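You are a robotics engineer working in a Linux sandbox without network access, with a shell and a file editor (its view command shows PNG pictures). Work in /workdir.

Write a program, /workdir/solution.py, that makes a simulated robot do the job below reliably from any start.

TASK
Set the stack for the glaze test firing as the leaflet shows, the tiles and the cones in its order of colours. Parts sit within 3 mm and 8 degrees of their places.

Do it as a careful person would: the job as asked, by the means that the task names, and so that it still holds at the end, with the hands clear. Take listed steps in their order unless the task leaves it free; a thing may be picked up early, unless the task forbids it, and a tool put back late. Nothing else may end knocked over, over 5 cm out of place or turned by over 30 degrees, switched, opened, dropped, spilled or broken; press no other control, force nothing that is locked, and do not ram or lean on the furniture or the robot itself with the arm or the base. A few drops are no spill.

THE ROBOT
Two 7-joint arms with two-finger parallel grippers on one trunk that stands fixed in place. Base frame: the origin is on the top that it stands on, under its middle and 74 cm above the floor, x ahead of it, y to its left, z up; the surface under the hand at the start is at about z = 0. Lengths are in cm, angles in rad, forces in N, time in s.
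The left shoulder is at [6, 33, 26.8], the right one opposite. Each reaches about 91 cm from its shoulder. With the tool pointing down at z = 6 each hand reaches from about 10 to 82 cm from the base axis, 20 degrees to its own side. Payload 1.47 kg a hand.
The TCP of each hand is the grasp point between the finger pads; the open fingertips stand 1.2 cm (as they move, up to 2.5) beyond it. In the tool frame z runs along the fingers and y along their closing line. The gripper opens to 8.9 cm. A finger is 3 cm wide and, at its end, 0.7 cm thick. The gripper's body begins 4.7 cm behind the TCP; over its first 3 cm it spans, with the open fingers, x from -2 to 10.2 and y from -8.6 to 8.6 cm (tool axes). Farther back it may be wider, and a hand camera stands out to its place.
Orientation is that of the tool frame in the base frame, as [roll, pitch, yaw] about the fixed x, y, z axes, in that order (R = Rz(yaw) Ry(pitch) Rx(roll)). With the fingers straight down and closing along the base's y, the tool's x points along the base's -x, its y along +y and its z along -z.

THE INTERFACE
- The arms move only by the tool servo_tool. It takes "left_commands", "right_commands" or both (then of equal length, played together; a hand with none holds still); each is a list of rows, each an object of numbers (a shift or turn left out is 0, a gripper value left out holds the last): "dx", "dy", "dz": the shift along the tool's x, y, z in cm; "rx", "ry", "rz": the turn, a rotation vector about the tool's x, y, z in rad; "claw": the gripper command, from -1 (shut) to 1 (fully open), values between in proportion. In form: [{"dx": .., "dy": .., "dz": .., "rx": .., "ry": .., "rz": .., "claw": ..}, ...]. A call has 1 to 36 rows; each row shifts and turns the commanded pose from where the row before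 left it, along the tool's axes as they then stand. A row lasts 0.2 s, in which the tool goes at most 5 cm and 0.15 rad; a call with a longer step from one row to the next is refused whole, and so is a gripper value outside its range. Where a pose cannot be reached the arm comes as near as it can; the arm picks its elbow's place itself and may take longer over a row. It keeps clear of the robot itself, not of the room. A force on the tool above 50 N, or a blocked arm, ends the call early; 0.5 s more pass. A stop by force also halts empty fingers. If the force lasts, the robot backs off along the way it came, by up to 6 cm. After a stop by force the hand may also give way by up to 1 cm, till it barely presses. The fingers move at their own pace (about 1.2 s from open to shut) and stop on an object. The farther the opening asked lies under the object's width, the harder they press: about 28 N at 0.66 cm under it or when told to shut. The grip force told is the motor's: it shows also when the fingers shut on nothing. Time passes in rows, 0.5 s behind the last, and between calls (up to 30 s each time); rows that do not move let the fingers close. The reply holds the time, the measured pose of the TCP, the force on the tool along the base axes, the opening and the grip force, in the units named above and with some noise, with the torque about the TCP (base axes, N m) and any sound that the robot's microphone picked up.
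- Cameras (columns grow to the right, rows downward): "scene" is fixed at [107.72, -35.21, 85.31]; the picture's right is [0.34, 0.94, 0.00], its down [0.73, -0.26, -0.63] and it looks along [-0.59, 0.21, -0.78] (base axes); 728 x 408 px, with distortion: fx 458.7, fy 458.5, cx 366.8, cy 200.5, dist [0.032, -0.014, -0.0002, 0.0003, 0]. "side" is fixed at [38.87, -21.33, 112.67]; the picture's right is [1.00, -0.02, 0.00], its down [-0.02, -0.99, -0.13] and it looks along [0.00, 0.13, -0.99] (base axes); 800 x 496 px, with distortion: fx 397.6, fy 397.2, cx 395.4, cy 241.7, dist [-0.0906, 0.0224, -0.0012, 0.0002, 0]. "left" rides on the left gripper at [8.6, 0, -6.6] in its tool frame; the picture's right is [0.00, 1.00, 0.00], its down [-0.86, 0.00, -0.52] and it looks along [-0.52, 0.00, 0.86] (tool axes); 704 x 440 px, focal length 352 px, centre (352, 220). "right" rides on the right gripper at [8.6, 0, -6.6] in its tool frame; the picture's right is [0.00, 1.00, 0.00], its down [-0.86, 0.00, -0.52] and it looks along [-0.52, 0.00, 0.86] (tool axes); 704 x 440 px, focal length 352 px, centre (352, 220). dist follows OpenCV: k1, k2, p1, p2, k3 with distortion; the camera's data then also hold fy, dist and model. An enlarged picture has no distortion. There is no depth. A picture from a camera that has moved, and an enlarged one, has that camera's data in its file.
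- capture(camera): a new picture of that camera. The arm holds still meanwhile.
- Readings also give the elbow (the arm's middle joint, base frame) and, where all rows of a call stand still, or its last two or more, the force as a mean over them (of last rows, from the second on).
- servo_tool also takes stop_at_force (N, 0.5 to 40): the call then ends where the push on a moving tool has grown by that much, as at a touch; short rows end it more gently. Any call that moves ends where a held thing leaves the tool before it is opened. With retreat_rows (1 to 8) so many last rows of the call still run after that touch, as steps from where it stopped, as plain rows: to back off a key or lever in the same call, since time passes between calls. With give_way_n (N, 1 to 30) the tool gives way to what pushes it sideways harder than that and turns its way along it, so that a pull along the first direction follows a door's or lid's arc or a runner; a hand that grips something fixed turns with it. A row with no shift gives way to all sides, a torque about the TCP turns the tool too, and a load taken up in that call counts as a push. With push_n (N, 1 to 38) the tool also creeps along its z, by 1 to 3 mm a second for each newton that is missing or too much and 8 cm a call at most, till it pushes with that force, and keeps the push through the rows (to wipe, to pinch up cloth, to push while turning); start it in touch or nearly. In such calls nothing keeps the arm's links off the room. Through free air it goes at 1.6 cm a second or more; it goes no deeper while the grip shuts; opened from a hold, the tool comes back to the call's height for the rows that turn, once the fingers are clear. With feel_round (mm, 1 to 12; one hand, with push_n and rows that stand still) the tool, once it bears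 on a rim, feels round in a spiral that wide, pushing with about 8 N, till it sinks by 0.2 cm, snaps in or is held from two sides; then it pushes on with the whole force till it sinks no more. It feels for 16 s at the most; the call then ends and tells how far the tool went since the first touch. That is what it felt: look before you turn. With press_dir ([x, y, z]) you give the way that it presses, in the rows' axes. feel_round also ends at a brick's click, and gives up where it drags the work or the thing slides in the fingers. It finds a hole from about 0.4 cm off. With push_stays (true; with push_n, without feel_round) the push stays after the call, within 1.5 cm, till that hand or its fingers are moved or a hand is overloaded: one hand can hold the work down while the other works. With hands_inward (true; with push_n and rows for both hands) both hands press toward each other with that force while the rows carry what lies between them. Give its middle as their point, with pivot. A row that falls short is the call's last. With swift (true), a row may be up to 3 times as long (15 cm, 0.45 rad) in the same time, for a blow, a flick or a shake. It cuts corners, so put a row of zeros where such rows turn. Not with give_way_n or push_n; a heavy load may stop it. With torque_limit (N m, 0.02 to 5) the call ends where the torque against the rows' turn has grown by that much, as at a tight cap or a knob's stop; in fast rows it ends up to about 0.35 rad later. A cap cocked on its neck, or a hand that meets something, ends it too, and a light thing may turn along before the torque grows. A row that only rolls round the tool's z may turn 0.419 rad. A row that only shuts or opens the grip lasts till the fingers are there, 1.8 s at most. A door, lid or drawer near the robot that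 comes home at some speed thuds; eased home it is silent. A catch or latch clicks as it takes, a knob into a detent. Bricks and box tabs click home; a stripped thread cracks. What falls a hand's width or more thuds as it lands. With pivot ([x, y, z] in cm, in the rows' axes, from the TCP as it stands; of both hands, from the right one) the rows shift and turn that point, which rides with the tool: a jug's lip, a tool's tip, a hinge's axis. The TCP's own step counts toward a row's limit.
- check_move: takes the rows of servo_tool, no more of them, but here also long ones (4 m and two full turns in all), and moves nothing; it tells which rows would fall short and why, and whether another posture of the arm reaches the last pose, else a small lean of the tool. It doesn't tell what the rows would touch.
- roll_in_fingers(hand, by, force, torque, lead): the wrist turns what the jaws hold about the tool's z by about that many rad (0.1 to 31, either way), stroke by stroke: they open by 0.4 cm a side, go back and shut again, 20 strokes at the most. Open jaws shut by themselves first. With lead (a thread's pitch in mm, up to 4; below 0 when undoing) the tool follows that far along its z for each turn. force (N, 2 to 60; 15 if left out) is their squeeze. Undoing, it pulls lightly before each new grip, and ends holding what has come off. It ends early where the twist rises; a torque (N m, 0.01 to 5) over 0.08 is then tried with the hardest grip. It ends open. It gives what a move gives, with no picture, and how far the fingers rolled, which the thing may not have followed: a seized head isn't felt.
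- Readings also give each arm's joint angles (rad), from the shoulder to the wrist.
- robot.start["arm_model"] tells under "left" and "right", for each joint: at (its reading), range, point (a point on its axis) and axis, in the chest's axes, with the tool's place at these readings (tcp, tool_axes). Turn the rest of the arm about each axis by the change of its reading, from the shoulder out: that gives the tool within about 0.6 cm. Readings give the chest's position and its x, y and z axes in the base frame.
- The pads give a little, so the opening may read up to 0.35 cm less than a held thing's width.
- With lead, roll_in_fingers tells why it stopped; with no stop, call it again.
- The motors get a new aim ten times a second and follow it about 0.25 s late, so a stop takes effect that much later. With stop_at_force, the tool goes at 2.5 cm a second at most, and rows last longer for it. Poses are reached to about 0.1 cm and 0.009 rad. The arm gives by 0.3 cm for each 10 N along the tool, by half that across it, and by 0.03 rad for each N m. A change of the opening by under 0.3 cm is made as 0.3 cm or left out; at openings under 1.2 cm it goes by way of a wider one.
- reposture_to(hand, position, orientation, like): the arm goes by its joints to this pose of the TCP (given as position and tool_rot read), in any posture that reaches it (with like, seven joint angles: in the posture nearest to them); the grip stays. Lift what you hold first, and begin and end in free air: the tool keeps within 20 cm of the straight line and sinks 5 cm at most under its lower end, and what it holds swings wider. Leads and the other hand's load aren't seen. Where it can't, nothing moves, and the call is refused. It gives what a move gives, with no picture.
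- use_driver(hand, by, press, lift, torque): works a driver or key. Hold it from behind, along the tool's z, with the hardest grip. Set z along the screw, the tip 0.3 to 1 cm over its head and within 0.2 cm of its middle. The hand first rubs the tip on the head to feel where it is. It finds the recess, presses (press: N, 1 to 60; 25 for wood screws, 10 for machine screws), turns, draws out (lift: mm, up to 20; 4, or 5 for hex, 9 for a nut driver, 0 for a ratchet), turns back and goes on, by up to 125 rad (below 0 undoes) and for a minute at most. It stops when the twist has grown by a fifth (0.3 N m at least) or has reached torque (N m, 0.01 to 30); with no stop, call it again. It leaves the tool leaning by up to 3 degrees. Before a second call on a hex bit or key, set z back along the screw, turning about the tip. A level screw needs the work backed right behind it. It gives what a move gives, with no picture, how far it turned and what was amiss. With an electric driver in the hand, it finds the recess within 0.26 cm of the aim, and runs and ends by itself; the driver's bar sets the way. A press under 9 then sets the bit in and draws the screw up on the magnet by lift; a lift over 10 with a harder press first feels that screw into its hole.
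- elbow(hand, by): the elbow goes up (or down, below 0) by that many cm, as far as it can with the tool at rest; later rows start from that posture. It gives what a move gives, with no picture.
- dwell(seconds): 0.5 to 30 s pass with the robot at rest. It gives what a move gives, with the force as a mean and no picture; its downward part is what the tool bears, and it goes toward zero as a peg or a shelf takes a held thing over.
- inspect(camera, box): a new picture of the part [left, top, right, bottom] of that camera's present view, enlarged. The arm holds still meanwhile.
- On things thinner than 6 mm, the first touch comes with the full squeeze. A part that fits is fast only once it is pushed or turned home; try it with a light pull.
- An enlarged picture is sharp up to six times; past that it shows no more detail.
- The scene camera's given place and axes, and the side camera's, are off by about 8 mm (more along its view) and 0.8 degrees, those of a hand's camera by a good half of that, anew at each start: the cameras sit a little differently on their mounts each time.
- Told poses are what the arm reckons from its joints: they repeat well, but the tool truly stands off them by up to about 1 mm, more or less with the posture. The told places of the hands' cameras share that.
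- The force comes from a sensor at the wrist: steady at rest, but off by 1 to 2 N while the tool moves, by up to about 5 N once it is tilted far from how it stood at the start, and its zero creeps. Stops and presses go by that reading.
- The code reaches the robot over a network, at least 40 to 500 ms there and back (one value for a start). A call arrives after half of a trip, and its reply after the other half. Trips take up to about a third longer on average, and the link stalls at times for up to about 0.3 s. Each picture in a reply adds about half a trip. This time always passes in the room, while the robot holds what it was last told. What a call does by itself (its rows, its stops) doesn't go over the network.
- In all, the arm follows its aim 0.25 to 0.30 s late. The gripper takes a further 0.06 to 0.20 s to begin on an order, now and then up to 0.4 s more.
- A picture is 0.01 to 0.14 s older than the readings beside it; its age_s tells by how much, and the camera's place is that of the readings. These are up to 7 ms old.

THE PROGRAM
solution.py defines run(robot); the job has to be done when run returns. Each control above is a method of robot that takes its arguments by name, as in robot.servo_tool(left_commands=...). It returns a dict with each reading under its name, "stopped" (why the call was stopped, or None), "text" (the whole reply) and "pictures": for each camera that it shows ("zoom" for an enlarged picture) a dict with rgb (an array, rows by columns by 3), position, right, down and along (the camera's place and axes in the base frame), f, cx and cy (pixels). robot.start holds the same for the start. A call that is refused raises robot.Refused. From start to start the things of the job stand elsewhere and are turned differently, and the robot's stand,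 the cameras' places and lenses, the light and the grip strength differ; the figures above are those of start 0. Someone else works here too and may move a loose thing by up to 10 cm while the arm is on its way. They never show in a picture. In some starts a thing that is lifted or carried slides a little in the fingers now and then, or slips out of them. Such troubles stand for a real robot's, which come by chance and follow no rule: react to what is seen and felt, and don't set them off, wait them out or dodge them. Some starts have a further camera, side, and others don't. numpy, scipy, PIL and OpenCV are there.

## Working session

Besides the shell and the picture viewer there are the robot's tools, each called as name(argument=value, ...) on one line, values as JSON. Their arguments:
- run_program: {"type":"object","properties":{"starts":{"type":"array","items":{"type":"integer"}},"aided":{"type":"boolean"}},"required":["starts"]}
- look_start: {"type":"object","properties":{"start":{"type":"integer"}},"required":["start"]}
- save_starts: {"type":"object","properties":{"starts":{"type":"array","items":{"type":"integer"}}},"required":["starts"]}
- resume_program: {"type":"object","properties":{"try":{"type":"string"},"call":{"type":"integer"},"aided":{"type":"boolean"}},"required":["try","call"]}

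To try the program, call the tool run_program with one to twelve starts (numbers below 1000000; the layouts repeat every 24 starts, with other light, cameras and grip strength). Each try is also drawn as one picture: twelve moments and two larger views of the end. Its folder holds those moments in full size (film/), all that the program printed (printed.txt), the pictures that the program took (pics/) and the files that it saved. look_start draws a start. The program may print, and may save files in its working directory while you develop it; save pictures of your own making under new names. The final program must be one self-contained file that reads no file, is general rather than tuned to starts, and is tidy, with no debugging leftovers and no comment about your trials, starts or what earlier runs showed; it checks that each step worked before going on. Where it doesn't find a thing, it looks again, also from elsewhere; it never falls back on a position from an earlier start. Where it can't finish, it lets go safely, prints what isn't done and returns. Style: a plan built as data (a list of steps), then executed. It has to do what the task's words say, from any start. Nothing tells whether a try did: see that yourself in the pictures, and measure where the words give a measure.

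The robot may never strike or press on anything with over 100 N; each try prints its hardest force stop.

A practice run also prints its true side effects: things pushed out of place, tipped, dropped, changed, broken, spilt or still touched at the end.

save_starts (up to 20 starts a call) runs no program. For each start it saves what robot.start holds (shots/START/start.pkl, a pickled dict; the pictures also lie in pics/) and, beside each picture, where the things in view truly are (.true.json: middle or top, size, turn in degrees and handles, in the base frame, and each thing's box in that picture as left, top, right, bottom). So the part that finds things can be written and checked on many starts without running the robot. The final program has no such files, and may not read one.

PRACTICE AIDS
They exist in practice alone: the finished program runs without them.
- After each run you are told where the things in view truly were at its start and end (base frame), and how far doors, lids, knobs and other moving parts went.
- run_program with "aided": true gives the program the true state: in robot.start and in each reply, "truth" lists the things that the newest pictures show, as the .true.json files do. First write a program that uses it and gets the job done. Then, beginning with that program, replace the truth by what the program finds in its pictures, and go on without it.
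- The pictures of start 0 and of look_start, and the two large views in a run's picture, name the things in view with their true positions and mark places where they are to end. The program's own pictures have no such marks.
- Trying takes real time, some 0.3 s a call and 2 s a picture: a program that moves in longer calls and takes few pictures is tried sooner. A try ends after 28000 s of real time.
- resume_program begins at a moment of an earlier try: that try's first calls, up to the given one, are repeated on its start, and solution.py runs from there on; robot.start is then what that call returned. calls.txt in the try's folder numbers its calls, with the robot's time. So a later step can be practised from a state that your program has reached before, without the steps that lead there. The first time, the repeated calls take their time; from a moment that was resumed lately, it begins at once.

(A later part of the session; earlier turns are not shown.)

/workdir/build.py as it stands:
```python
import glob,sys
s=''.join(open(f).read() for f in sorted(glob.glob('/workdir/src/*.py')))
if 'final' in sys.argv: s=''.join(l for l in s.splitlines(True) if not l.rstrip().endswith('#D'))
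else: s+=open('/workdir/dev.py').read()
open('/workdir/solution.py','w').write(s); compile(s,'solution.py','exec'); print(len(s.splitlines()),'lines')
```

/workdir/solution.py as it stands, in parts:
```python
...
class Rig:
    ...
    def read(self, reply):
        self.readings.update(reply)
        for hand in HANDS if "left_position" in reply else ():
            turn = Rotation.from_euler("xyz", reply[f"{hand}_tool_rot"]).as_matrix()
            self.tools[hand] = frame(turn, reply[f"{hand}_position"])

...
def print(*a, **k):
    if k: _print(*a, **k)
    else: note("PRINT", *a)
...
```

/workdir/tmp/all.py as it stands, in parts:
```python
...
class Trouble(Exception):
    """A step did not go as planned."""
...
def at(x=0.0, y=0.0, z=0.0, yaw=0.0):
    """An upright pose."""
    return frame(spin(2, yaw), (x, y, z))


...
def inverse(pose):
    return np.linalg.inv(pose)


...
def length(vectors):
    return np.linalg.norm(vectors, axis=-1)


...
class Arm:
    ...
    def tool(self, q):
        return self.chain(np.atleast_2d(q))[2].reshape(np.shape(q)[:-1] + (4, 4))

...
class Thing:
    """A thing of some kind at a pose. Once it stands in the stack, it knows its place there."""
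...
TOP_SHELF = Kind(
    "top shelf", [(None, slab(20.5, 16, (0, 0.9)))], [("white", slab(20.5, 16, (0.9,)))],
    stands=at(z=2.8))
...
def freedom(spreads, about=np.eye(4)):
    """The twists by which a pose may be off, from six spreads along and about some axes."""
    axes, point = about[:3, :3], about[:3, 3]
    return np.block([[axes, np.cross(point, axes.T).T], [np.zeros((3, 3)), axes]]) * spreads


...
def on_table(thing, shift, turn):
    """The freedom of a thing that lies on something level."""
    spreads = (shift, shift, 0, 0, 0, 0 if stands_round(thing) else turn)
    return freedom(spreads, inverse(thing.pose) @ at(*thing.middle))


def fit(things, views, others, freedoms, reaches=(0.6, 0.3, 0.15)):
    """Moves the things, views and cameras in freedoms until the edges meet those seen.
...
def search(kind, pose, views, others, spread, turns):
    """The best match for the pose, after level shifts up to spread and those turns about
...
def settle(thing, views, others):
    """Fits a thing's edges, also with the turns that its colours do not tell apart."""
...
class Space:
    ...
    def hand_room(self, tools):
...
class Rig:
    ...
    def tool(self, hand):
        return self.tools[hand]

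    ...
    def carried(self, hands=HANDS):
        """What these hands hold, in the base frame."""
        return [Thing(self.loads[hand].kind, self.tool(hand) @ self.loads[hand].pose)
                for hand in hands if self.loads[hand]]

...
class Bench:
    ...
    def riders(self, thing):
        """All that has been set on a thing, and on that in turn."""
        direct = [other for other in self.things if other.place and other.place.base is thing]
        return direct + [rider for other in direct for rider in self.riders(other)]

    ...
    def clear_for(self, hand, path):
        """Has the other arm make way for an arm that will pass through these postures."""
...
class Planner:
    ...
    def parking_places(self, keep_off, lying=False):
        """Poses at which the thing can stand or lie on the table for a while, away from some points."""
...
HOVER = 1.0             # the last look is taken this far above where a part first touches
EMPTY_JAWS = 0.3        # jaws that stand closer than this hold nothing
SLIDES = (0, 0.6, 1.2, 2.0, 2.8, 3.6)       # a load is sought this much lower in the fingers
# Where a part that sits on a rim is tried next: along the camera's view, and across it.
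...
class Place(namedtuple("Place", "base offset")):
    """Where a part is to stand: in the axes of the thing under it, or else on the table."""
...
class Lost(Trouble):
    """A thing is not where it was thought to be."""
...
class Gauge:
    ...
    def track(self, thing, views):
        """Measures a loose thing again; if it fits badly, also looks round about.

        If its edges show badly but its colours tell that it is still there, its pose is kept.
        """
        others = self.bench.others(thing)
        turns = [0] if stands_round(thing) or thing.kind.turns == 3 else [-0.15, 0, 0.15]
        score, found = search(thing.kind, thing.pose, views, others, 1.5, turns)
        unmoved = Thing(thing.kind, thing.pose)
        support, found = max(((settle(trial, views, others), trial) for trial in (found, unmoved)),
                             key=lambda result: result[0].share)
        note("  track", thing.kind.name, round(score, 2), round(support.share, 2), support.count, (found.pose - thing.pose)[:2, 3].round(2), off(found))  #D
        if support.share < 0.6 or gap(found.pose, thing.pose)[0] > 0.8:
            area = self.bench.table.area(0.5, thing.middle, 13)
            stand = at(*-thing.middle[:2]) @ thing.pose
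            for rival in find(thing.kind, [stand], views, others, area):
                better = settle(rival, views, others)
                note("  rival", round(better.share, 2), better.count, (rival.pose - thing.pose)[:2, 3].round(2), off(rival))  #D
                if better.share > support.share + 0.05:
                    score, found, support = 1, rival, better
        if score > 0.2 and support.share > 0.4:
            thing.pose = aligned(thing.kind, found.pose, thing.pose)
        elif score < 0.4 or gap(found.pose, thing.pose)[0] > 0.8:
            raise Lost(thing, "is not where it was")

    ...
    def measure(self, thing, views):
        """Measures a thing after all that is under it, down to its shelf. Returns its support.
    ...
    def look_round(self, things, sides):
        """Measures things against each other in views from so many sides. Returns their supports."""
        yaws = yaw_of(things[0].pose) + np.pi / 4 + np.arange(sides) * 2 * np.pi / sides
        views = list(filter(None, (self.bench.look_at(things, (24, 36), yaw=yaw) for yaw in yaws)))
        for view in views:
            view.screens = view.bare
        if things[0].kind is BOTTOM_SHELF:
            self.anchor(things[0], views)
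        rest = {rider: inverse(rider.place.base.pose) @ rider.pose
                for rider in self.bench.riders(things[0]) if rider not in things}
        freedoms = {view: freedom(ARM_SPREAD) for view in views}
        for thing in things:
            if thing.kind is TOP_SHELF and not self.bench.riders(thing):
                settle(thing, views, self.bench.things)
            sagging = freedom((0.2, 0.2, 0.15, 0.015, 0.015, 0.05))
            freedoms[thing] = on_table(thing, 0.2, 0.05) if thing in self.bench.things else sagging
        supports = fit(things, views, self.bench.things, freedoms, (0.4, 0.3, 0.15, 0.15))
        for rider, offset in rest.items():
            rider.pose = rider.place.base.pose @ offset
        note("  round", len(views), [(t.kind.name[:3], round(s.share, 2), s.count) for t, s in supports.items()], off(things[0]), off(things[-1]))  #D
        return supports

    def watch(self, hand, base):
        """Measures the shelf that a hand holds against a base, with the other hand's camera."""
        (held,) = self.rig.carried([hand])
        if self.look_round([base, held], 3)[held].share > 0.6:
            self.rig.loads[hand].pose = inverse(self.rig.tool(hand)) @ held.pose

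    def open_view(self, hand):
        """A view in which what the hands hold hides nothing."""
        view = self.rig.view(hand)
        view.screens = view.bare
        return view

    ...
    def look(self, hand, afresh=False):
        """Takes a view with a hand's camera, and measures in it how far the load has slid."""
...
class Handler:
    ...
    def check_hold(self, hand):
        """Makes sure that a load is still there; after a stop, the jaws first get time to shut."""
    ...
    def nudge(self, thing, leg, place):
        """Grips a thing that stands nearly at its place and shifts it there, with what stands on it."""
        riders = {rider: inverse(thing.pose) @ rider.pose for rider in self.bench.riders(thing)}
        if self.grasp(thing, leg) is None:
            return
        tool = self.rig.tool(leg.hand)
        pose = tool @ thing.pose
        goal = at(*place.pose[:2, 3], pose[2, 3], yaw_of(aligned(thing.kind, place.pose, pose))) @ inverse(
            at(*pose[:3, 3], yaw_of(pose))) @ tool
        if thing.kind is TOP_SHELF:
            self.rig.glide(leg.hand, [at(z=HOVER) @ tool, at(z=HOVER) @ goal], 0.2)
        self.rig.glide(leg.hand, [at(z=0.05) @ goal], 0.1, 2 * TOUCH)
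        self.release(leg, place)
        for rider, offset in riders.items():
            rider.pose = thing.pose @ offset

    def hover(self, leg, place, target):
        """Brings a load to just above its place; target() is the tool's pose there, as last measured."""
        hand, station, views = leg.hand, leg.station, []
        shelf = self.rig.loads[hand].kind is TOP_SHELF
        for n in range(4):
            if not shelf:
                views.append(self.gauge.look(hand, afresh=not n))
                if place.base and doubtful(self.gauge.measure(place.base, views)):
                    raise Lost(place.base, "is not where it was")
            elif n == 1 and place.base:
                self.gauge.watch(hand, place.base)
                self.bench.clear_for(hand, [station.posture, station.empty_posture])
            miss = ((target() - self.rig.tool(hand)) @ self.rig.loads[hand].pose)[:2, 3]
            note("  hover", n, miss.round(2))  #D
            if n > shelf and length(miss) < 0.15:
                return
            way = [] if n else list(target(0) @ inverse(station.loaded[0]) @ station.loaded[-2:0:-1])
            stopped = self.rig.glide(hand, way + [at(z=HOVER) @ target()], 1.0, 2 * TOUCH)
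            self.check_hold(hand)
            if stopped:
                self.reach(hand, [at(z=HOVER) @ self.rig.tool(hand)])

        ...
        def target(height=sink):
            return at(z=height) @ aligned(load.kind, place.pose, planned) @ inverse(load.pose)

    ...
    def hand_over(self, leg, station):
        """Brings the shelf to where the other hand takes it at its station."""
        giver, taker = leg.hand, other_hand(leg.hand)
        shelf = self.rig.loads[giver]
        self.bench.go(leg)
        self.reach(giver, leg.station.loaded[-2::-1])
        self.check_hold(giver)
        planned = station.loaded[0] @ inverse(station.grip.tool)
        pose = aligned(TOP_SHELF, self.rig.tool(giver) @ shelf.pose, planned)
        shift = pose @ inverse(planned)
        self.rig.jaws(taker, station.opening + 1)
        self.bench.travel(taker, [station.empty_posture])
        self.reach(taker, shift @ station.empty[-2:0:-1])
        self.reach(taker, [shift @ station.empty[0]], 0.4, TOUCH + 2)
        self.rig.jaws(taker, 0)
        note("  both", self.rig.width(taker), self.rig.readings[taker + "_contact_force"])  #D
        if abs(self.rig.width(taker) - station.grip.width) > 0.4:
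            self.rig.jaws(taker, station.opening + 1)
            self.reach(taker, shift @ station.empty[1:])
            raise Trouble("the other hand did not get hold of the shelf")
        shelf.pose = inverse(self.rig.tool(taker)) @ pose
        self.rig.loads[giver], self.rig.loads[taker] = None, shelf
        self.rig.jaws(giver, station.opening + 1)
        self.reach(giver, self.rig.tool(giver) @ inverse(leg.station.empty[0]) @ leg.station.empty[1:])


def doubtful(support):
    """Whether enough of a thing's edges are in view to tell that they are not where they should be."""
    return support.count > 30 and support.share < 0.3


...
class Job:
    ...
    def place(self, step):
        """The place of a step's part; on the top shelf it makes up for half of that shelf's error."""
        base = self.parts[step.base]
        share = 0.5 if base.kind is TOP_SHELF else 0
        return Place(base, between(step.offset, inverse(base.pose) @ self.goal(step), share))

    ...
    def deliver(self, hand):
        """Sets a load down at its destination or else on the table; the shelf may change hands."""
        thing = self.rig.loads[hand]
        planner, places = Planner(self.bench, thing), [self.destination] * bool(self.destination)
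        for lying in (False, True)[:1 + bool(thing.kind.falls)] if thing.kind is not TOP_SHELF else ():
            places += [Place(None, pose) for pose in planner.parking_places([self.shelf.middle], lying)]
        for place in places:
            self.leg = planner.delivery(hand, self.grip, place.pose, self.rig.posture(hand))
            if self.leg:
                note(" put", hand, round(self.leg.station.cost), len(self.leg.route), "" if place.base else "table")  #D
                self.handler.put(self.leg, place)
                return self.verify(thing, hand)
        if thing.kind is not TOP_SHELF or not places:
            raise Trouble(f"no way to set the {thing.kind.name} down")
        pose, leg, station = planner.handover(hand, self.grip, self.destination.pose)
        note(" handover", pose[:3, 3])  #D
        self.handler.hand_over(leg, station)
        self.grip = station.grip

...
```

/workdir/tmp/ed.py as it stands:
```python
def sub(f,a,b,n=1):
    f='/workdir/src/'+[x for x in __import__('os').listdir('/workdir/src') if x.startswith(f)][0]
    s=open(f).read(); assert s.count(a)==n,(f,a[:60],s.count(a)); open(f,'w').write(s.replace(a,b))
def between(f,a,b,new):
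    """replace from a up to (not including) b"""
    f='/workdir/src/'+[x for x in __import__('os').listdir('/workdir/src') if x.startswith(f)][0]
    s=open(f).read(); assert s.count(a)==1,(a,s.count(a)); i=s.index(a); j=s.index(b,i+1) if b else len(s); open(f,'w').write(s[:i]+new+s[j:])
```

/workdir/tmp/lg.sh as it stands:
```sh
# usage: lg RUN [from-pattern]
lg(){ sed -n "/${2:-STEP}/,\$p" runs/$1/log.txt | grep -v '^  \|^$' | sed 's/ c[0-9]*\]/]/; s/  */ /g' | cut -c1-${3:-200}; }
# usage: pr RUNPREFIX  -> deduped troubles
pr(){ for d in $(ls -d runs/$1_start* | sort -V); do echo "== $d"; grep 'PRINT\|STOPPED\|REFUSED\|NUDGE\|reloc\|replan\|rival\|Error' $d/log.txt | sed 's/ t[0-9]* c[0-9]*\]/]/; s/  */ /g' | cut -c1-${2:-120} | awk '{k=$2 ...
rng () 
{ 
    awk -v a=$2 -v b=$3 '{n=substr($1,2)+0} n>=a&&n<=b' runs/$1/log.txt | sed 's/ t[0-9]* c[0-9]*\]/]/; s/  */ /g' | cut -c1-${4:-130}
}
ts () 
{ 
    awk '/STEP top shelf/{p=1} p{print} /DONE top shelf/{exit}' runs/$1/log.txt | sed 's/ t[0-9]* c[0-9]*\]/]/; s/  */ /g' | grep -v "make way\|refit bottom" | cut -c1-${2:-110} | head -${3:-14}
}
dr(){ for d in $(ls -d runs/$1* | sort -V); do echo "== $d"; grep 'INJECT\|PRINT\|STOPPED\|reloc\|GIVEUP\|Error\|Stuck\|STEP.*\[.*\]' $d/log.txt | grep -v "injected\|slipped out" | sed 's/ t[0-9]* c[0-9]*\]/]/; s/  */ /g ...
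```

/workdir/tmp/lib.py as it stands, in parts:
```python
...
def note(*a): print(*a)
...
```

```bash
cd /workdir/tmp && python - <<'E'
from ed import *
sub('80','''SLIDES = (0, 0.6,''','''SMALL_TURNS = [-0.15, 0, 0.15]
SLIDES = (0, 0.6,''')
sub('80','''thing.kind.turns == 3 else [-0.15, 0, 0.15]''','''thing.kind.turns == 3 else SMALL_TURNS''')
sub('80','''            if thing.kind is TOP_SHELF and not self.bench.riders(thing):
                settle(thing, views, self.bench.things)
            sagging = freedom((0.2, 0.2, 0.15, 0.015, 0.015, 0.05))
            freedoms[thing] = on_table(thing, 0.2, 0.05) if thing in self.bench.things else sagging
''','''            sagging = freedom((0.6, 0.6, 0.4, 0.04, 0.04, 0.06))
            freedoms[thing] = on_table(thing, 0.2, 0.05) if thing in self.bench.things else sagging
            if thing.kind is TOP_SHELF and not self.bench.riders(thing):
                self.find_shelf(thing, views, freedoms[thing])
''')
between('80','''    def watch(self, hand, base):''','''    def open_view''','''    def find_shelf(self, shelf, views, spread):
        """Fits the top shelf, both from where it should be and from where its colours gather."""
        others = self.bench.others(shelf)

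        def share(trial):
            return fit([trial], views, others, {trial: spread}, (1.2, 0.8, 0.5, 0.3, 0.15))[trial].share

        found = search(TOP_SHELF, shelf.pose, views, others, max(SLIDES), SMALL_TURNS)[1]
        shelf.pose = max(Thing(TOP_SHELF, shelf.pose), found, key=share).pose

    def watch(self, hand, bases):
        """Measures the shelf that a hand holds, and any base for it, with the other hand's camera."""
        for sides in (2 + len(bases), 4):
            (held,) = self.rig.carried([hand])
            if self.look_round([*bases, held], sides)[held].share > 0.6:
                self.rig.loads[hand].pose = inverse(self.rig.tool(hand)) @ held.pose
                return

''')
between('80','''        hand, station, views = leg.hand, leg.station, []''','''            way = [] if n else list(target(0)''','''        hand, station, views = leg.hand, leg.station, []
        for n in range(4):
            if self.rig.loads[hand].kind is not TOP_SHELF:
                views.append(self.gauge.look(hand, afresh=not n))
                if place.base and doubtful(self.gauge.measure(place.base, views)):
                    raise Lost(place.base, "is not where it was")
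            elif not n:
                self.gauge.watch(hand, [place.base])
                self.bench.clear_for(hand, [station.posture, station.empty_posture])
                space = self.bench.space(hand, station.opening, None, self.bench.things)
                if space.hand_room(target(0) @ inverse(station.empty[0]) @ station.empty).min() < -0.05:
                    raise Trouble("the shelf has shifted in the fingers")
            miss = ((target() - self.rig.tool(hand)) @ self.rig.loads[hand].pose)[:2, 3]
            note("  hover", n, miss.round(2))  #D
            if n and length(miss) < 0.15:
                return
''')
sub('80','''[at(z=HOVER) @ tool, at(z=HOVER) @ goal], 0.2)''','''[at(z=2 * HOVER) @ pose for pose in (tool, goal)], 0.2)''')
sub('80','''        self.check_hold(giver)
        planned =''','''        self.check_hold(giver)
        self.gauge.watch(giver, [])
        planned =''')
sub('99','''        for lying in (False, True)[:1 + bool(thing.kind.falls)] if thing.kind is not TOP_SHELF else ():
            places += [Place(None, pose) for pose in planner.parking_places([self.shelf.middle], lying)]
''','''        if thing.kind is TOP_SHELF:
            self.grip = self.grip._replace(tool=inverse(thing.pose))
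        else:
            places += [Place(None, pose) for lying in (False, True)[:1 + bool(thing.kind.falls)]
                       for pose in planner.parking_places([self.shelf.middle], lying)]
''')
E
cd /workdir; python build.py; . tmp/lg.sh; rng 026_start63 355 385 150; cat tmp/fin.py
```

```text
2743 lines
[356] down (0.4, 0) 0.71 True [-0.6, 0.1, -0.9]
[359] down (-0.4, 0) 0.86 True [-0.5, 0.4, -0.3]
[362] down (-0.1, 0.2) 0.84 True [-0.6, 0.5, -0.1]
[365] down (0.1, -0.2) 0.89 True [-0.1, 0.5, 0.0]
[367] PRINT yellow cone: the yellow cone does not go down.
[368] put right 16 1 
[368] make way left [15.] [43.]
[371] in hand [0.78, 0.86, 0.85, 0.83, 0.26, 0.23, 0.16] [ 0.01 -0.03 0.01] [-0.006 -0. 0.003] ERR[-0.04 -0.23 -0.25] -2.7
[371] memorise 0.47 45 [-0.01 0.14 0. ] [-0.003 0. -0.001] ERR[ 0.1 -0.17 -0.25] -2.5
[371] refit top shelf 0.96 164 [ 0.14 -0.05] ERR[-0.02 -0.12 -0.05] 0.4
[371] refit plaque 0.8 192 [ 0.01 -0.21] ERR[-0.04 -0.06 0. ] 0.2
[371] hover 0 [ 1.73 -3.41]
[373] in hand [0.93, 0.88, 0.87, 0.86, 0.84, 0.82, 0.81] [-0. 0. 0.] [-0. 0. 0.] ERR[ 0.06 -0.11 -0.21] -1.6
[373] refit top shelf 0.93 276 [ 0.01 -0. ] ERR[-0.01 -0.12 -0.05] 0.4
[373] refit plaque 0.77 368 [-0.02 0.01] ERR[-0.05 -0.05 0. ] 0.3
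[373] hover 1 [-0.05 0.05]
[374] down (0, 0) 0.85 True [-0.5, 0.5, 0.1]
[377] down (0.2, 0) 0.83 True [-0.6, 0.4, 0.4]
[380] down (-0.2, 0) 0.85 True [-0.4, 0.4, 0.0]
[383] down (0.1, 0.2) 0.85 True [-0.6, 0.2, 0.0]
# end errors of aided runs: fin.py RUNPREFIX
from lib import *
def last_truth(run):
    R=[r['truth'] for n,_,_,r in record(run) if not isinstance(r,str) and r.get('truth')]
    out={}
    for T in R[-14:]:
        for name in {t['name'] for t in T}:
            L=[t for t in T if t['name']==name]
            if len(L)>=len(out.get(name,[])): out[name]=L
    return out
def fin(run):
    T=last_truth(run); P=lambda t: at(*t['centre'][:2],0,np.radians(t['yaw']))
    B=P(T['marked bottom shelf'][0]); res={}
    def e(name,t,base,xy,turns,cone=False):
        best=None
        for flip in (0,np.pi):
            c=np.array(t['centre'][:2]+[0,1.]);
            for a in ((0,2.094,4.189) if cone else (0,)):
                cc=c.copy()
                if cone: cc[:3]-=(P(t)@at(yaw=a))[:3,1]*.26
                for p in (xy if isinstance(xy,list) else [xy]):
                    d=length((inverse(base@at(yaw=flip))@cc)[:2]-p)
                    if best is None or d<best: best=d
        ya=abs(np.degrees(wrap(np.radians(t['yaw'])-yaw_of(base),2*np.pi/turns))) if turns else 0
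        res[name]=max(res.get(name,(0,0)),(best,ya))
    g=lambda n:T.get(n,[])
    for t in g('slotted tile setter'): e('set',t,B,BAR,2)
    for c,s in zip(('blue','green','red'),SLOTS):
        for t in g(c+' trial tile'): e('tile',t,B,np.add(s,BAR),2)
    for t in g('spigot prop'): e('prop',t,B,DOTS,0)
    for t in g('prop extension'): e('ext',t,B,DOTS,0)
    for t in g('thin top shelf'): e('top',t,B,(0,0),2)
    S=P(g('thin top shelf')[0])
    for t in g('cone plaque'): e('plq',t,B,(-2,-3.6),2); e('plq/t',t,S,(-2,-3.6),2)
    for c,s in zip(('yellow','pink','grey'),SOCKETS):
        for t in g(c+' witness cone'): e('cone',t,B,np.add(s,(-2,-3.6)),6,True)
    for t in g('trial cup'): e('cup',t,B,(2,3),0); e('cup/t',t,S,(2,3),0)
    return res
for d in sorted(glob.glob(f'/workdir/runs/{sys.argv[1]}_start*'),key=lambda s:int(s.split('start')[-1])):
    run=d.split('/')[-1]
    try: print(run[4:],' '.join(f'{k} {v[0]:.2f}'+(f'/{v[1]:.0f}' if v[1]>1.5 else '') for k,v in fin(run).items()))
    except Exception as ex: print(run,repr(ex))
```

```bash
cd /workdir; . tmp/lg.sh; rng 026_start63 322 355 150 | grep -v "make way"; echo ...; rng 026_start63 384 402 150; cat src/30_parts.py | sed -n 60,149p
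```

```text
[322] down (0, 0) -0.02 True [-0.5, 0.5, -0.2]
[326] refit top shelf 0.96 130 [0.04 0.02] ERR[ 0.01 -0.08 -0.05] 0.3
[326] refit plaque 0.89 192 [ 0.02 -0.02] ERR[-0.03 -0.02 0. ] 0.2
[326] DONE plaque [0.05]
[326] STEP yellow cone right 11 direct
[330] track yellow cone 0.76 0.94 85 [-0.17 -0.04] ERR[-0.18 -0.02 0. ] 0.2
[332] track yellow cone 0.82 0.83 64 [-0.04 -0.02] ERR[0.22 0.04 0. ] 2.6
[334] gripped 1.56 27.5 [-0.02 0.01 0.01] [-0.1, 0.1, -0.8]
[335] memorise 0.51 40 [ 0. 0.02 -0. ] [-0.001 0. -0.005] ERR[0.03 0.01 0.03] -1.0
[336] put right 16 1 
[338] in hand [0.47, 0.6, 0.59, 0.57, 0.22, 0.17, 0.17] [0.14 0. 0.16] [-0.001 0.006 -0.007] ERR[-0.31 0.04 -0.19] -1.4
[338] memorise 0.51 44 [ 0.06 -0.09 -0.03] [-0.003 0. 0. ] ERR[-0.24 0.13 -0.2 ] -1.3
[338] refit top shelf 0.91 215 [-0.17 -0.01] ERR[-0.17 -0.08 -0.05] 0.4
[338] refit plaque 0.88 181 [0.03 0.01] ERR[-0.19 -0. 0. ] 0.3
[338] hover 0 [-3.74 0.07]
[340] in hand [0.92, 0.87, 0.86, 0.85, 0.83, 0.81, 0.79] [0. 0. 0.] [-0. -0. 0.] ERR[-0.15 0.11 -0.18] -1.3
[340] refit top shelf 0.8 391 [0.01 0.01] ERR[-0.15 -0.07 -0.05] 0.4
[340] refit plaque 0.89 291 [-0.02 -0.01] ERR[-0.19 -0. 0. ] 0.3
[340] hover 1 [-0.01 0.09]
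[341] down (0, 0) 0.84 True [-0.3, 0.3, -0.1]
[344] down (0.2, 0) 0.86 True [-0.1, 0.4, -0.5]
[347] down (-0.2, 0) 0.87 True [-0.7, 0.1, -0.1]
[350] down (0.1, 0.2) 0.85 True [-0.1, 0.4, -0.3]
[353] down (-0.1, -0.2) 0.86 True [-0.4, 0.4, -0.2]
...
[386] down (-0.1, -0.2) 0.87 True [-0.7, 0.3, 0.3]
[389] down (0.4, 0) -0.13 True [-0.5, 0.3, 0.1]
[391] refit top shelf 0.8 105 [ 0.07 -0. ] ERR[ 0.05 -0.12 -0.05] 0.7
[391] refit plaque 0.69 136 [-0.08 0.01] ERR[ 0.02 -0.13 0. ] -0.5
[391] drag [0.03 0.24]
[393] refit top shelf 0.81 103 [ 0.02 -0.02] ERR[ 0.07 -0.14 -0.05] 0.9
[393] refit plaque 0.72 137 [0.01 0.01] ERR[ 0.05 -0.12 0. ] -0.5
[393] drag [0. 0.06]
[396] refit top shelf 0.95 158 [-0.08 0.09] ERR[-0.01 -0.05 -0.05] 0.4
[396] refit plaque 0.79 169 [-0. -0.01] ERR[-0. -0.05 0. ] -0.2
[396] refit yellow cone 0.87 47 [-0.07 0.18] ERR[-0.09 0.09 -0.1 ] 0.9
[396] DONE yellow cone [0.28]
[396] STEP yellow cone right 12 direct
[400] refit top shelf 0.97 177 [-0.02 -0.01] ERR[-0.03 -0.06 -0.05] 0.4
[402] refit top shelf 0.95 99 [ 0.02 -0.01] ERR[-0.01 -0.07 -0.05] 0.5
        self.kind, self.pose, self.place = kind, pose, None

    @property
    def middle(self):
        return self.pose[:3, :3] @ self.kind.middle + self.pose[:3, 3]

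    @property
    def solids(self):
        return [solid.moved(self.pose) for solid in self.kind.solids]


def solids_of(things):
    return [solid for thing in things for solid in thing.solids]


def symmetries(kind, round_count=24):
    count = kind.turns or round_count
    return frame(spin(2, np.arange(count) * 2 * np.pi / count))


def aligned(kind, pose, like):
    """The pose, turned by that symmetry of the kind which brings it nearest to another pose."""
    poses = pose @ symmetries(kind, 360)
    return poses[gap(poses, like)[1].argmin()]


def resting_poses(kind):
    """The poses in which a thing may stand or lie on something level, over the origin."""
    poses = [kind.stands]
    for fall in kind.falls:
        turn = frame(spin(*fall))
        poses.append(at(*-turn[:2, :3] @ kind.middle, -apply(turn, kind.corners)[:, 2].min()) @ turn)
    return poses


def triangle(side, z, x=0.0, y=0.0):
    return ring(side / np.sqrt(3), z, x, y, corners=3, start=np.pi / 2)


FLAT = (0, np.pi / 2)
BAR = (0.0, -0.2)
DOTS = [(0.0, 6.2), (-8.3, -6.2), (8.3, -6.2)]
SLOTS = [(-4.9, 0.0), (0.0, 0.0), (4.9, 0.0)]
SOCKETS = [(-3.2, -0.27), (0.0, -0.27), (3.2, -0.27)]

BOTTOM_SHELF = Kind(
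    "bottom shelf", [(None, slab(22, 18, (0, 1.6)))],
    [("white", slab(22, 18, (1.6,))), ("tan", slab(15.4, 3.8, (1.6,)) + (*BAR, 0))]
    + [("tan", ring(1.8, 1.6, x, y)) for x, y in DOTS], turns=1)
TOP_SHELF = Kind(
    "top shelf", [(None, slab(20.5, 16, (0, 0.9)))], [("white", slab(20.5, 16, (0.9,)))],
    stands=at(z=2.8))
SETTER = Kind(
    "setter", [("cream", slab(15, 3.4, (0, 2)))],
    [(None, slab(3.7, 0.9, (2.0,), x)) for x, _ in SLOTS],
    holds=[Hold((x, 0, 1.45), 3.4, abs(x)) for x in (0, -2.5, 2.5, -5, 5)])
TILES = {colour: Kind(
    f"{colour} tile", [(colour, slab(3.55, 0.77, (2.15, 5.95))), (None, slab(3.55, 0.77, (0, 2.15)))],
    holds=[Hold((0, 0, 3.9), 0.8)], stands=at(z=0.6), falls=[FLAT, (0, 0), (0, 1.1), (0, 2.0), (1, np.pi / 2)]) for colour in ("red", "green", "blue")}
PROP = Kind(
    "prop", [("cream", cylinder(1.5, 0, 5)), (None, cylinder(0.72, 5, 5.85))], turns=0,
    holds=[Hold((0, 0, 3.5), 3.0)], falls=[FLAT], count=3)
EXTENSION = Kind(
    "extension", [("tan", cylinder(1.5, 0, 2.8))], [(None, ring(0.78, 2.8))], turns=0,
    holds=[Hold((0, 0, 1.6), 3.0), Hold((0, 0, 2.2), 3.0, 4)], falls=[FLAT], count=3)
PLAQUE = Kind(
    "plaque", [("orange", slab(10.5, 3.6, (0, 1.6)))],
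    [(None, triangle(2.04, 1.6, x, y)) for x, y in SOCKETS], turns=1,
    holds=[Hold((x, 0, 1.35), 3.6, abs(x)) for x in (0, -2, 2, -4, 4)])
CONES = {colour: Kind(
    f"{colour} cone", [(colour, np.vstack([triangle(1.8, 0), triangle(1.8, 2.5), triangle(0.7, 6)]))],
    turns=3, holds=[Hold((0, 0.26, 2.55), 1.56), Hold((0, 0.2, 3.7), 1.35, 25)], falls=[FLAT]) for colour in ("yellow", "pink", "grey")}
CUP = Kind(
    "cup", [("teal", np.vstack([ring(2.0, 0), ring(2.59, 0.94), ring(2.7, 5.5)]))], [(None, ring(2.28, 5.5))],
    turns=0, holds=[Hold((0, 0, 3.2), 5.4)], falls=[(0, 1.547)])
# How deep a part sinks into or onto the one that takes it.
SINKS = {EXTENSION: 0.85, **dict.fromkeys(TILES.values(), 1.4), **dict.fromkeys(CONES.values(), 1.1)}
RACK = Kind("tile rack", [("brown", slab(18, 4.5, (0, 1.9)))])
CONE_STAND = Kind("cone stand", [("brown", slab(13, 3.8, (0, 2.3)))])
SHELF_REST = Kind("shelf rest", [("brown", slab(9.4, 10.2, (0, 2.8)))])
SHEET = np.array([(x, y, z) for x in (-21.05, 21.05) for y, z in ((0, 0.45), (15.05, 26.55))])
LEAFLET = Kind(
    "leaflet", [("white", np.vstack([SHEET, SHEET.mean(0) + (0, 0.01, 0)]))], turns=1,
    bulk=[np.vstack([SHEET, box((-21, 21), (0, 20), (0,))])])
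# The sheet's axes from its top left corner, and where on it the tiles and cones are drawn.
SHEET_AXES = frame(spin(0, -2.094), SHEET[1])
DRAWN_TILES = [(24.4, 6.0), (26.0, 6.35), (27.6, 6.65)]
DRAWN_CONES = [(16.4, 23.3), (17.4, 23.45), (18.45, 23.6)]
```

```bash
cd /workdir; cat src/00_head.py src/10_geometry.py; sed -n 1,60p src/30_parts.py; cat src/40_view.py src/65_table.py
```

```text
"""Sets the stack for the glaze test firing, as the leaflet shows it.

The hand cameras survey the table and are calibrated on the marked shelf. Each part is
then found again from close by, gripped, measured in the fingers, set down under a force
guard and checked in a last picture. Lengths are in cm, angles in rad; a pose is a 4 x 4
matrix in the base frame.
"""
import contextlib
import copy
import functools
import itertools
from collections import namedtuple

import cv2
import numpy as np
from scipy.ndimage import gaussian_filter1d
from scipy.spatial import ConvexHull, cKDTree
from scipy.spatial.transform import Rotation

HANDS = ("left", "right")


def other_hand(hand):
    return HANDS[hand == "left"]


class Trouble(Exception):
    """A step did not go as planned."""


class Stuck(Exception):
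    """A step has failed in spite of all retries."""


# ---------------------------------------------------------------------------- geometry

def spin(axis, angle):
    """Rotation matrices about the x (0), y (1) or z (2) axis, for an array of angles."""
    angle = np.asarray(angle, float)
    i, j = (axis + 1) % 3, (axis + 2) % 3
    matrix = np.zeros(angle.shape + (3, 3))
    matrix[..., axis, axis] = 1
    matrix[..., i, i] = matrix[..., j, j] = np.cos(angle)
    matrix[..., j, i] = np.sin(angle)
    matrix[..., i, j] = -matrix[..., j, i]
    return matrix


def frame(rotation=np.eye(3), position=(0, 0, 0)):
    """Poses from rotations and positions."""
    rotation, position = np.asarray(rotation, float), np.asarray(position, float)
    pose = np.zeros(np.broadcast_shapes(rotation.shape[:-2], position.shape[:-1]) + (4, 4))
    pose[..., :3, :3], pose[..., :3, 3], pose[..., 3, 3] = rotation, position, 1
    return pose


def at(x=0.0, y=0.0, z=0.0, yaw=0.0):
    """An upright pose."""
    return frame(spin(2, yaw), (x, y, z))


def twist(six):
    """The pose for a shift and a rotation vector."""
    return frame(cv2.Rodrigues(np.array(six[3:], float))[0], six[:3])


def inverse(pose):
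    return np.linalg.inv(pose)


def apply(pose, points):
    """Points (n, 3) carried by poses (..., 4, 4), as (..., n, 3)."""
    return points @ np.swapaxes(pose[..., :3, :3], -1, -2) + pose[..., None, :3, 3]


def rotation_vector(rotation):
    vectors = Rotation.from_matrix(rotation.reshape(-1, 3, 3)).as_rotvec()
    return vectors.reshape(rotation.shape[:-1])


def yaw_of(pose):
    return np.arctan2(pose[1, 0], pose[0, 0])


def wrap(angle, period=2 * np.pi):
    return (angle + period / 2) % period - period / 2


def length(vectors):
    return np.linalg.norm(vectors, axis=-1)


def gap(a, b):
    """The distance and the angle between poses."""
    trace = np.sum(a[..., :3, :3] * b[..., :3, :3], axis=(-1, -2))
    return length(a[..., :3, 3] - b[..., :3, 3]), np.arccos(np.clip((trace - 1) / 2, -1, 1))


def between(a, b, share):
    """The pose that share of the way from a to b."""
    turn = rotation_vector(np.swapaxes(a[..., :3, :3], -1, -2) @ b[..., :3, :3])
    part = Rotation.from_rotvec(turn.reshape(-1, 3) * share).as_matrix()
    return frame(a[..., :3, :3] @ part.reshape(turn.shape + (3,)),
                 a[..., :3, 3] + share * (b[..., :3, 3] - a[..., :3, 3]))


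def pointing(yaw, tilt=0.0, roll=0.0):
    """Tool axes, fingers down, the hand camera facing yaw; tilt swings the fingers that way."""
    return spin(2, yaw) @ spin(1, -np.asarray(tilt)) @ spin(0, roll) @ np.diag([-1.0, 1, -1])


def ring(radius, z, x=0.0, y=0.0, corners=32, start=0.0):
    angles = start + np.arange(corners) * 2 * np.pi / corners
    return np.c_[x + radius * np.cos(angles), y + radius * np.sin(angles), np.full(corners, z)]


def cylinder(radius, bottom, top, **shape):
    return np.vstack([ring(radius, bottom, **shape), ring(radius, top, **shape)])


def box(xs, ys, zs):
    return np.array(list(itertools.product(xs, ys, zs)), float)


def slab(size_x, size_y, zs, x=0.0):
    return box((x - size_x / 2, x + size_x / 2), (-size_y / 2, size_y / 2), zs)


class Solid:
    """A convex solid, kept as its corners and the planes of its faces."""

    def __init__(self, corners, planes=None):
        if planes is None:
            planes = np.unique(ConvexHull(corners).equations.round(5), axis=0)
        self.corners, self.planes = corners, planes
        self.low, self.high = corners.min(0), corners.max(0)

    def moved(self, pose):
        return Solid(apply(pose, self.corners), self.planes @ inverse(pose))

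    def distance(self, points):
        """How far the points lie outside (never too much), negative inside."""
        return (self.planes[:, :3] @ points.reshape(-1, 3).T + self.planes[:, 3:]).max(0).reshape(points.shape[:-1])

    def hides(self, eye, points, grown=0.0):
        """Whether the line from the eye to each point passes through the solid."""
        near = (self.planes[:, :3] @ eye + self.planes[:, 3] - grown)[:, None]
        slope = self.planes[:, :3] @ (points - eye).T
        slope[np.abs(slope) < 1e-9] = 1e-9
        cross = -near / slope
        return np.where(slope < 0, cross, 0).max(0) < np.where(slope > 0, cross, 1).min(0).clip(max=1)


# --------------------------------------------------------------------------- the things

# Points along the edges of convex patches: the edge's direction, its two faces, and the
# middle, number and colour of its patch.
Edges = namedtuple("Edges", "points lines faces middles patches colours")


def edges_of(patches):
    rows = []
    for number, (colour, corners) in enumerate(patches):
        middle = corners.mean(0)
        if np.ptp(corners[:, 2]) == 0:
            corners = np.vstack([corners, middle - (0, 0, 0.002)])
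        hull = ConvexHull(corners)
        spacing = max(0.25, np.ptp(corners, axis=0).max() / 40)
        for face, k in itertools.product(range(len(hull.simplices)), range(3)):
            faces = hull.equations[[face, hull.neighbors[face, k]]]
            if face < hull.neighbors[face, k] and faces[0, :3] @ faces[1, :3] < 0.9995:
                a, b = corners[np.delete(hull.simplices[face], k)]
                count = max(1, round(length(b - a) / spacing))
                rows += [(a + (b - a) * (n + 0.5) / count, (b - a) / length(b - a), faces, middle,
                          number, colour or "") for n in range(count)]
    return Edges(*map(np.array, zip(*rows)))


# Where the jaws take a thing: a point between the pads, its width there along y, and how
# much worse this is than the best place.
Hold = namedtuple("Hold", "point width cost", defaults=[0])


class Kind:
    """The shape of a thing, with its origin in the middle of its foot.

    pieces and marks are (colour, corners), and bulk is what takes up room if the pieces do
    not. turns counts the turns about z that leave it the same (0: it is round); stands is its
    pose before the job, and falls are the turns (axis, angle) with which it may lie after a fall.
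    """

    def __init__(self, name, pieces, marks=(), turns=2, holds=(), stands=at(), falls=(), count=1, bulk=()):
        self.name, self.turns, self.holds = name, turns, holds
        self.falls = falls
        self.stands, self.count = stands, count
        self.solids = [Solid(corners) for corners in bulk or [corners for _, corners in pieces]]
        self.edges = edges_of([*pieces, *marks])
        self.corners = np.vstack([corners for _, corners in pieces])
        self.height = self.corners[:, 2].max()
        self.middle = np.array([0, 0, self.height / 2])
        self.radius = length(self.corners - self.middle).max()
        self.patches = [(colour, corners) for colour, corners in (*pieces, *marks) if colour]

    def skin(self):
        return skin(self.solids, max(1.2, self.radius / 6))


class Thing:
    """A thing of some kind at a pose. Once it stands in the stack, it knows its place there."""

    def __init__(self, kind, pose):
        self.kind, self.pose, self.place = kind, pose, None
# ------------------------------------------------------------------------------ pictures

# Each material's spread in hue, and its tones from light to shade as redness, yellowness
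# and log brightness, all taken against the table's.
COLOURS = {
    "table": (0.009, [(0.02, 0.008, 0.2), (-0.012, -0.006, -0.05), (0.003, 0.02, -0.8)]),
    "white": (0.008, [(0.02, -0.025, 0.7), (0.028, -0.012, 0.25)]),
    "cream": (0.009, [(0.033, 0.018, 0.6), (0.042, 0.038, 0.15), (0.06, 0.09, -0.3)]),
    "tan": (0.012, [(0.08, 0.08, 0.45), (0.09, 0.11, 0.05), (0.125, 0.18, -0.5)]),
    "brown": (0.016, [(0.11, 0.05, -0.1), (0.12, 0.09, -0.5), (0.17, 0.13, -1.1)]),
    "orange": (0.018, [(0.19, 0.155, 0.3), (0.22, 0.19, 0), (0.3, 0.27, -0.7)]),
    "red": (0.025, [(0.33, 0.15, -0.1), (0.36, 0.18, -0.5), (0.47, 0.25, -0.9)]),
    "green": (0.025, [(-0.16, 0.02, 0), (-0.2, 0.04, -0.6)]),
    "blue": (0.03, [(-0.07, -0.29, 0.1), (-0.1, -0.31, -0.5)]),
    "yellow": (0.025, [(0.06, 0.24, 0.2), (0.1, 0.32, -0.4)]),
    "pink": (0.02, [(0.16, -0.01, 0.3), (0.21, 0.06, -0.2), (0.29, 0.1, -0.6)]),
    "grey": (0.01, [(0.008, -0.055, -0.2), (0.015, -0.02, -0.7), (0.028, 0.01, -0.95)]),
    "teal": (0.02, [(-0.11, -0.12, 0), (-0.14, -0.12, -0.6)]),
    "black": (0.02, [(0.02, -0.03, -1.3), (0.03, 0.02, -2)]),
}
TONE_LOW, TONE_STEP, TONE_BINS = np.array([(-0.28, -0.38, -2), (0.005, 0.005, 0.15), (160, 150, 21)])


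def tones(rgb):
    """Redness, yellowness and log brightness of pixels."""
    red, green, blue = np.moveaxis(rgb + 4, -1, 0)
    total = red + green + blue
    return np.stack([(red - green) / total, (red + green - 2 * blue) / (2 * total),
                     np.log(total / 3)], -1)


def colour_chances():
    """For each material, the chance that a pixel in each bin of tones shows it."""
    grid = (np.indices(TONE_BINS.astype(int)).reshape(3, -1).T + 0.5) * TONE_STEP + TONE_LOW
    weights = {}
    for colour, (spread, line) in COLOURS.items():
        scale = np.array([spread, spread, 0.2])
        nearest = np.inf
        for a, b in itertools.pairwise(line / scale):
            offset = grid / scale - a
            share = (offset @ (b - a) / length(b - a) ** 2).clip(0, 1)
            nearest = np.minimum(nearest, length(offset - share[:, None] * (b - a)))
        weights[colour] = (1 + nearest ** 2 / 8) ** -6
    total = sum(weights.values()) + 3e-4
    return {colour: (weight / total).astype(np.float32) for colour, weight in weights.items()}


CHANCES = colour_chances()


class Screens:
    """Solids and spheres that may stand in a line of sight, and backdrops that make an edge unclear."""

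    def __init__(self, solids=(), centres=np.zeros((0, 3)), radii=np.zeros(0), backdrops=()):
        self.solids, self.centres, self.radii, self.backdrops = list(solids), centres, radii, backdrops
        self.low, self.high = np.reshape([(s.low, s.high) for s in solids], (-1, 2, 3)).swapaxes(0, 1)

    def hide(self, eye, points, grown=0.1):
        rays, centres = points - eye, self.centres - eye
        far = length(rays)[:, None]
        along = (rays @ centres.T / far).clip(0, far)
        hidden = (length(centres) ** 2 - along ** 2 < self.radii ** 2).any(1)
        near = ((self.low < np.maximum(points.max(0), eye) + 0.2)
                & (self.high > np.minimum(points.min(0), eye) - 0.2))
        for index in np.flatnonzero(near.all(1)):
            hidden |= self.solids[index].hides(eye, points, grown)
        for solid in self.backdrops:
            hidden |= solid.hides(eye, eye + 4 * rays, 1.2)
        return hidden


class Camera:
    """What stays the same in a camera's pictures: its seat on its mount and its colour cast."""

    def __init__(self):
        self.pose, self.table = np.eye(4), None

    def balance(self, views):
        """Takes the table's colour from the space ahead of the robot."""
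        ahead = box(np.arange(0, 70), np.arange(-40, 40), (0,))
        rgb = np.vstack([pick(view.rgb, view.project(ahead[view.sees(ahead)])[0]) for view in views])
        rgb = rgb[(rgb.min(1) > 25) & (rgb[:, 2] < 1.05 * rgb[:, 1])]
        if len(rgb) > 100:
            tone = tones(rgb) / (0.022, 0.022, 0.6)
            greenness = 0.3 * tone[:, 1] - tone[:, 0]
            near = np.abs(greenness - np.percentile(greenness, 88)) < 0.3
            for _ in range(4):
                near = length(tone - np.median(tone[near], axis=0)) < 1
            self.table = np.median(rgb[near], axis=0)


def pick(image, pixels):
    """The image's values at pixels (..., 2), interpolated."""
    flat = pixels.reshape(-1, 2).astype(np.float32)
    rows = np.resize(flat, (len(flat) // 1000 + 1, 1000, 2))
    values = cv2.remap(image, rows, None, cv2.INTER_LINEAR, borderMode=cv2.BORDER_REPLICATE)
    values = values.reshape((-1,) + image.shape[2:])[:len(flat)]
    return values.reshape(pixels.shape[:-1] + image.shape[2:]).astype(np.float32)


class View:
    """A picture, and the robot as it stood then, with its loads and bare.

    Its pose is the error of the arm's reckoning.
    """

    def __init__(self, picture, camera, screens, bare):
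        self.camera, self.screens, self.bare, self.pose = camera, screens, bare, np.eye(4)
        axes = np.c_[picture["right"], picture["down"], picture["along"]]
        self.told = frame(Rotation.from_matrix(axes).as_matrix(), picture["position"])
        self.focal = np.array([picture["f"], picture.get("fy", picture["f"])])
        self.centre = np.array([picture["cx"], picture["cy"]]) - 0.5
        self.rgb = picture["rgb"]
        if "dist" in picture:
            lens = np.r_[np.c_[np.diag(self.focal), self.centre], [(0, 0, 1)]]
            self.rgb = cv2.undistort(self.rgb, lens, np.array(picture["dist"]))

    @property
    def eye(self):
        return self.told @ self.camera.pose @ self.pose

    def bins(self):
        """The bin of each pixel's tone."""
        rgb = cv2.GaussianBlur(self.rgb.astype(np.float32), (0, 0), 0.8)
        tone = tones(rgb * np.float32(self.camera.table.mean() / self.camera.table))
        usual = np.log(self.camera.table.mean())
        table = (length(tone[..., :2]) < 0.012) & (np.abs(tone[..., 2] - usual) < 0.7)
        tone[..., 2] -= np.median(tone[table, 2]) if table.mean() > 0.03 else usual
        index = ((tone - TONE_LOW) / TONE_STEP).clip(0, TONE_BINS - 1).astype(np.int32)
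        return np.ravel_multi_index(np.moveaxis(index, -1, 0), TONE_BINS.astype(int)).astype(np.int32)

    def chance(self, colour, pixels):
        """The chance that the pixels show that material."""
        return pick(chance_map(self, colour), pixels)

    def project(self, points):
        """The pixels of points, and their depths."""
        local = apply(inverse(self.eye), points)
        return local[..., :2] / local[..., 2:].clip(0.1) * self.focal + self.centre, local[..., 2]

    def frames(self, points):
        pixels, depth = self.project(points)
        size = np.array(self.rgb.shape[1::-1])
        return (depth > 2) & (pixels > 4).all(-1) & (pixels < size - 5).all(-1)

    def sees(self, points, *screens):
        seen = self.frames(points)
        for screen in (self.screens, *screens):
            if seen.any():
                seen[seen] = ~screen.hide(self.eye[:3, 3], points[seen])
        return seen


@functools.lru_cache(maxsize=32)
def chance_map(view, colour):
    return CHANCES[colour][view.bins]


# ------------------------------------------------------------------- the table and the wall

class Table:
    """The table top, as a rectangle in the axes of its back edge (x points into the wall)."""

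    def __init__(self, edge, low, high):
        self.edge, self.low, self.high = edge, low, high

    def area(self, step, centre=(0, 0, 0), reach=np.inf):
        """A grid of points on the top, up to that reach from a centre."""
        middle = apply(inverse(self.edge), np.array([centre], float))[0, :2].clip(self.low, self.high)
        xs, ys = (np.arange(a, b, step) for a, b in
                  zip(np.maximum(self.low, middle - reach), np.minimum(self.high, middle + reach)))
        x, y = np.meshgrid(xs, ys, indexing="ij")
        return apply(self.edge, np.stack([x, y, 0 * x], -1))


def measure_table(views):
    """Finds the table's top and the side on which the wall stands. None if that does not show."""
    area = box(np.arange(-50, 150), np.arange(-120, 120), (0,)).reshape(200, 240, 3)
    votes = {colour: np.zeros(area.shape[:2]) for colour in ("table", "cream", "brown")}
    seen = np.full(area.shape[:2], 0.1)
    for view in views:
        sees = view.sees(area.reshape(-1, 3)).reshape(area.shape[:2])
        sees &= length(area - view.eye[:3, 3]) < 3 * view.eye[2, 3]
        pixels = view.project(area)[0]
        seen += sees
        for colour, vote in votes.items():
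            vote += sees * view.chance(colour, pixels)
    top, wall, floor = (cv2.GaussianBlur(vote / seen, (0, 0), 2) for vote in votes.values())
    fall = -np.stack(np.gradient(top), -1)
    border = (top * (wall + floor) > 0.1) & (length(fall) > 0.03)
    count, labels, sizes, _ = cv2.connectedComponentsWithStats(np.uint8(top > 0.5))
    inside = area[(labels > 0) & (sizes[labels, cv2.CC_STAT_AREA] > 300)]
    if len(inside) < 1000:
        return None

    def border_length(angle):
        """The length of the longest straight border that faces that way."""
        normal = np.array([np.cos(angle), np.sin(angle)])
        weights = (fall[border] @ normal).clip(0) ** 5 / length(fall[border]) ** 4
        counts = np.histogram(area[border][:, :2] @ normal, 800, (-200, 200), weights=weights)[0]
        return gaussian_filter1d(counts.astype(float), 2).max()

    sides = np.radians(np.arange(90)[:, None] + (0, 90, 180, 270))
    options = []
    for angle in max(sides, key=lambda four: sum(border_length(a) ** 2 for a in four)):
        local = apply(at(yaw=-angle), inside)[:, :2]
        low, high = np.sort(local, axis=0)[[25, -25]]
        beyond = area @ spin(2, angle)[:, 0] - high[0]
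        evidence = (wall - 2 * floor)[(beyond > 4) & (beyond < 40)].sum()
        options.append((evidence * (high[0] - low[0] < 100) * (high[0] > 38), angle, low, high))
    options.sort(key=lambda option: -option[0])
    evidence, angle, low, high = options[0]
    note("table", np.degrees(angle).round(), low.round(1), high.round(1), [round(o[0]) for o in options])  #D
    if evidence < 100 + 2 * max(options[1][0], 0):
        return None
    return Table(at(yaw=angle) @ at(high[0]), low - (high[0] - 1, -1), high - (high[0] + 1, 1))
```

```bash
cd /workdir; python build.py final; awk 'length>110{print FILENAME":"FNR": "length}' solution.py | wc -l; awk 'length>100' solution.py | wc -l; awk 'length>105' solution.py | wc -l; python - <<'E'
import ast,re,collections
s=open('solution.py').read(); t=ast.parse(s)
names=collections.Counter(re.findall(r'[A-Za-z_]\w*',re.sub(r'""".*?"""','',re.sub(r'#.*','',s),flags=re.S)))
for n in ast.walk(t):
    if isinstance(n,(ast.FunctionDef,ast.ClassDef)) and names[n.name]<2: print('unused def',n.name)
    if isinstance(n,ast.Name) and isinstance(n.ctx,ast.Store) and names[n.id]<2: print('unused name',n.id)
    if isinstance(n,ast.Attribute) and isinstance(n.ctx,ast.Store) and names[n.attr]<2: print('unused attr',n.attr)
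    if isinstance(n,(ast.Import,ast.ImportFrom)):
        for a in n.names:
            if names[a.asname or a.name]<2: print('unused import',a.name)
for f in ast.walk(t):
    if isinstance(f,ast.FunctionDef):
        st={n.id for n in ast.walk(f) if isinstance(n,ast.Name) and isinstance(n.ctx,ast.Store)}|{a.arg for a in f.args.args}
        ld={n.id for n in ast.walk(f) if isinstance(n,ast.Name) and isinstance(n.ctx,ast.Load)}
        u=st-ld-{'_','self'}
        if u: print(f.name,u)
print(len(s))
E
python build.py
```

```text
2619 lines
20
112
45
unused def wrap
unused def run
measure_table {'count'}
memorise {'support'}
put {'stopped'}
132901
2743 lines
```

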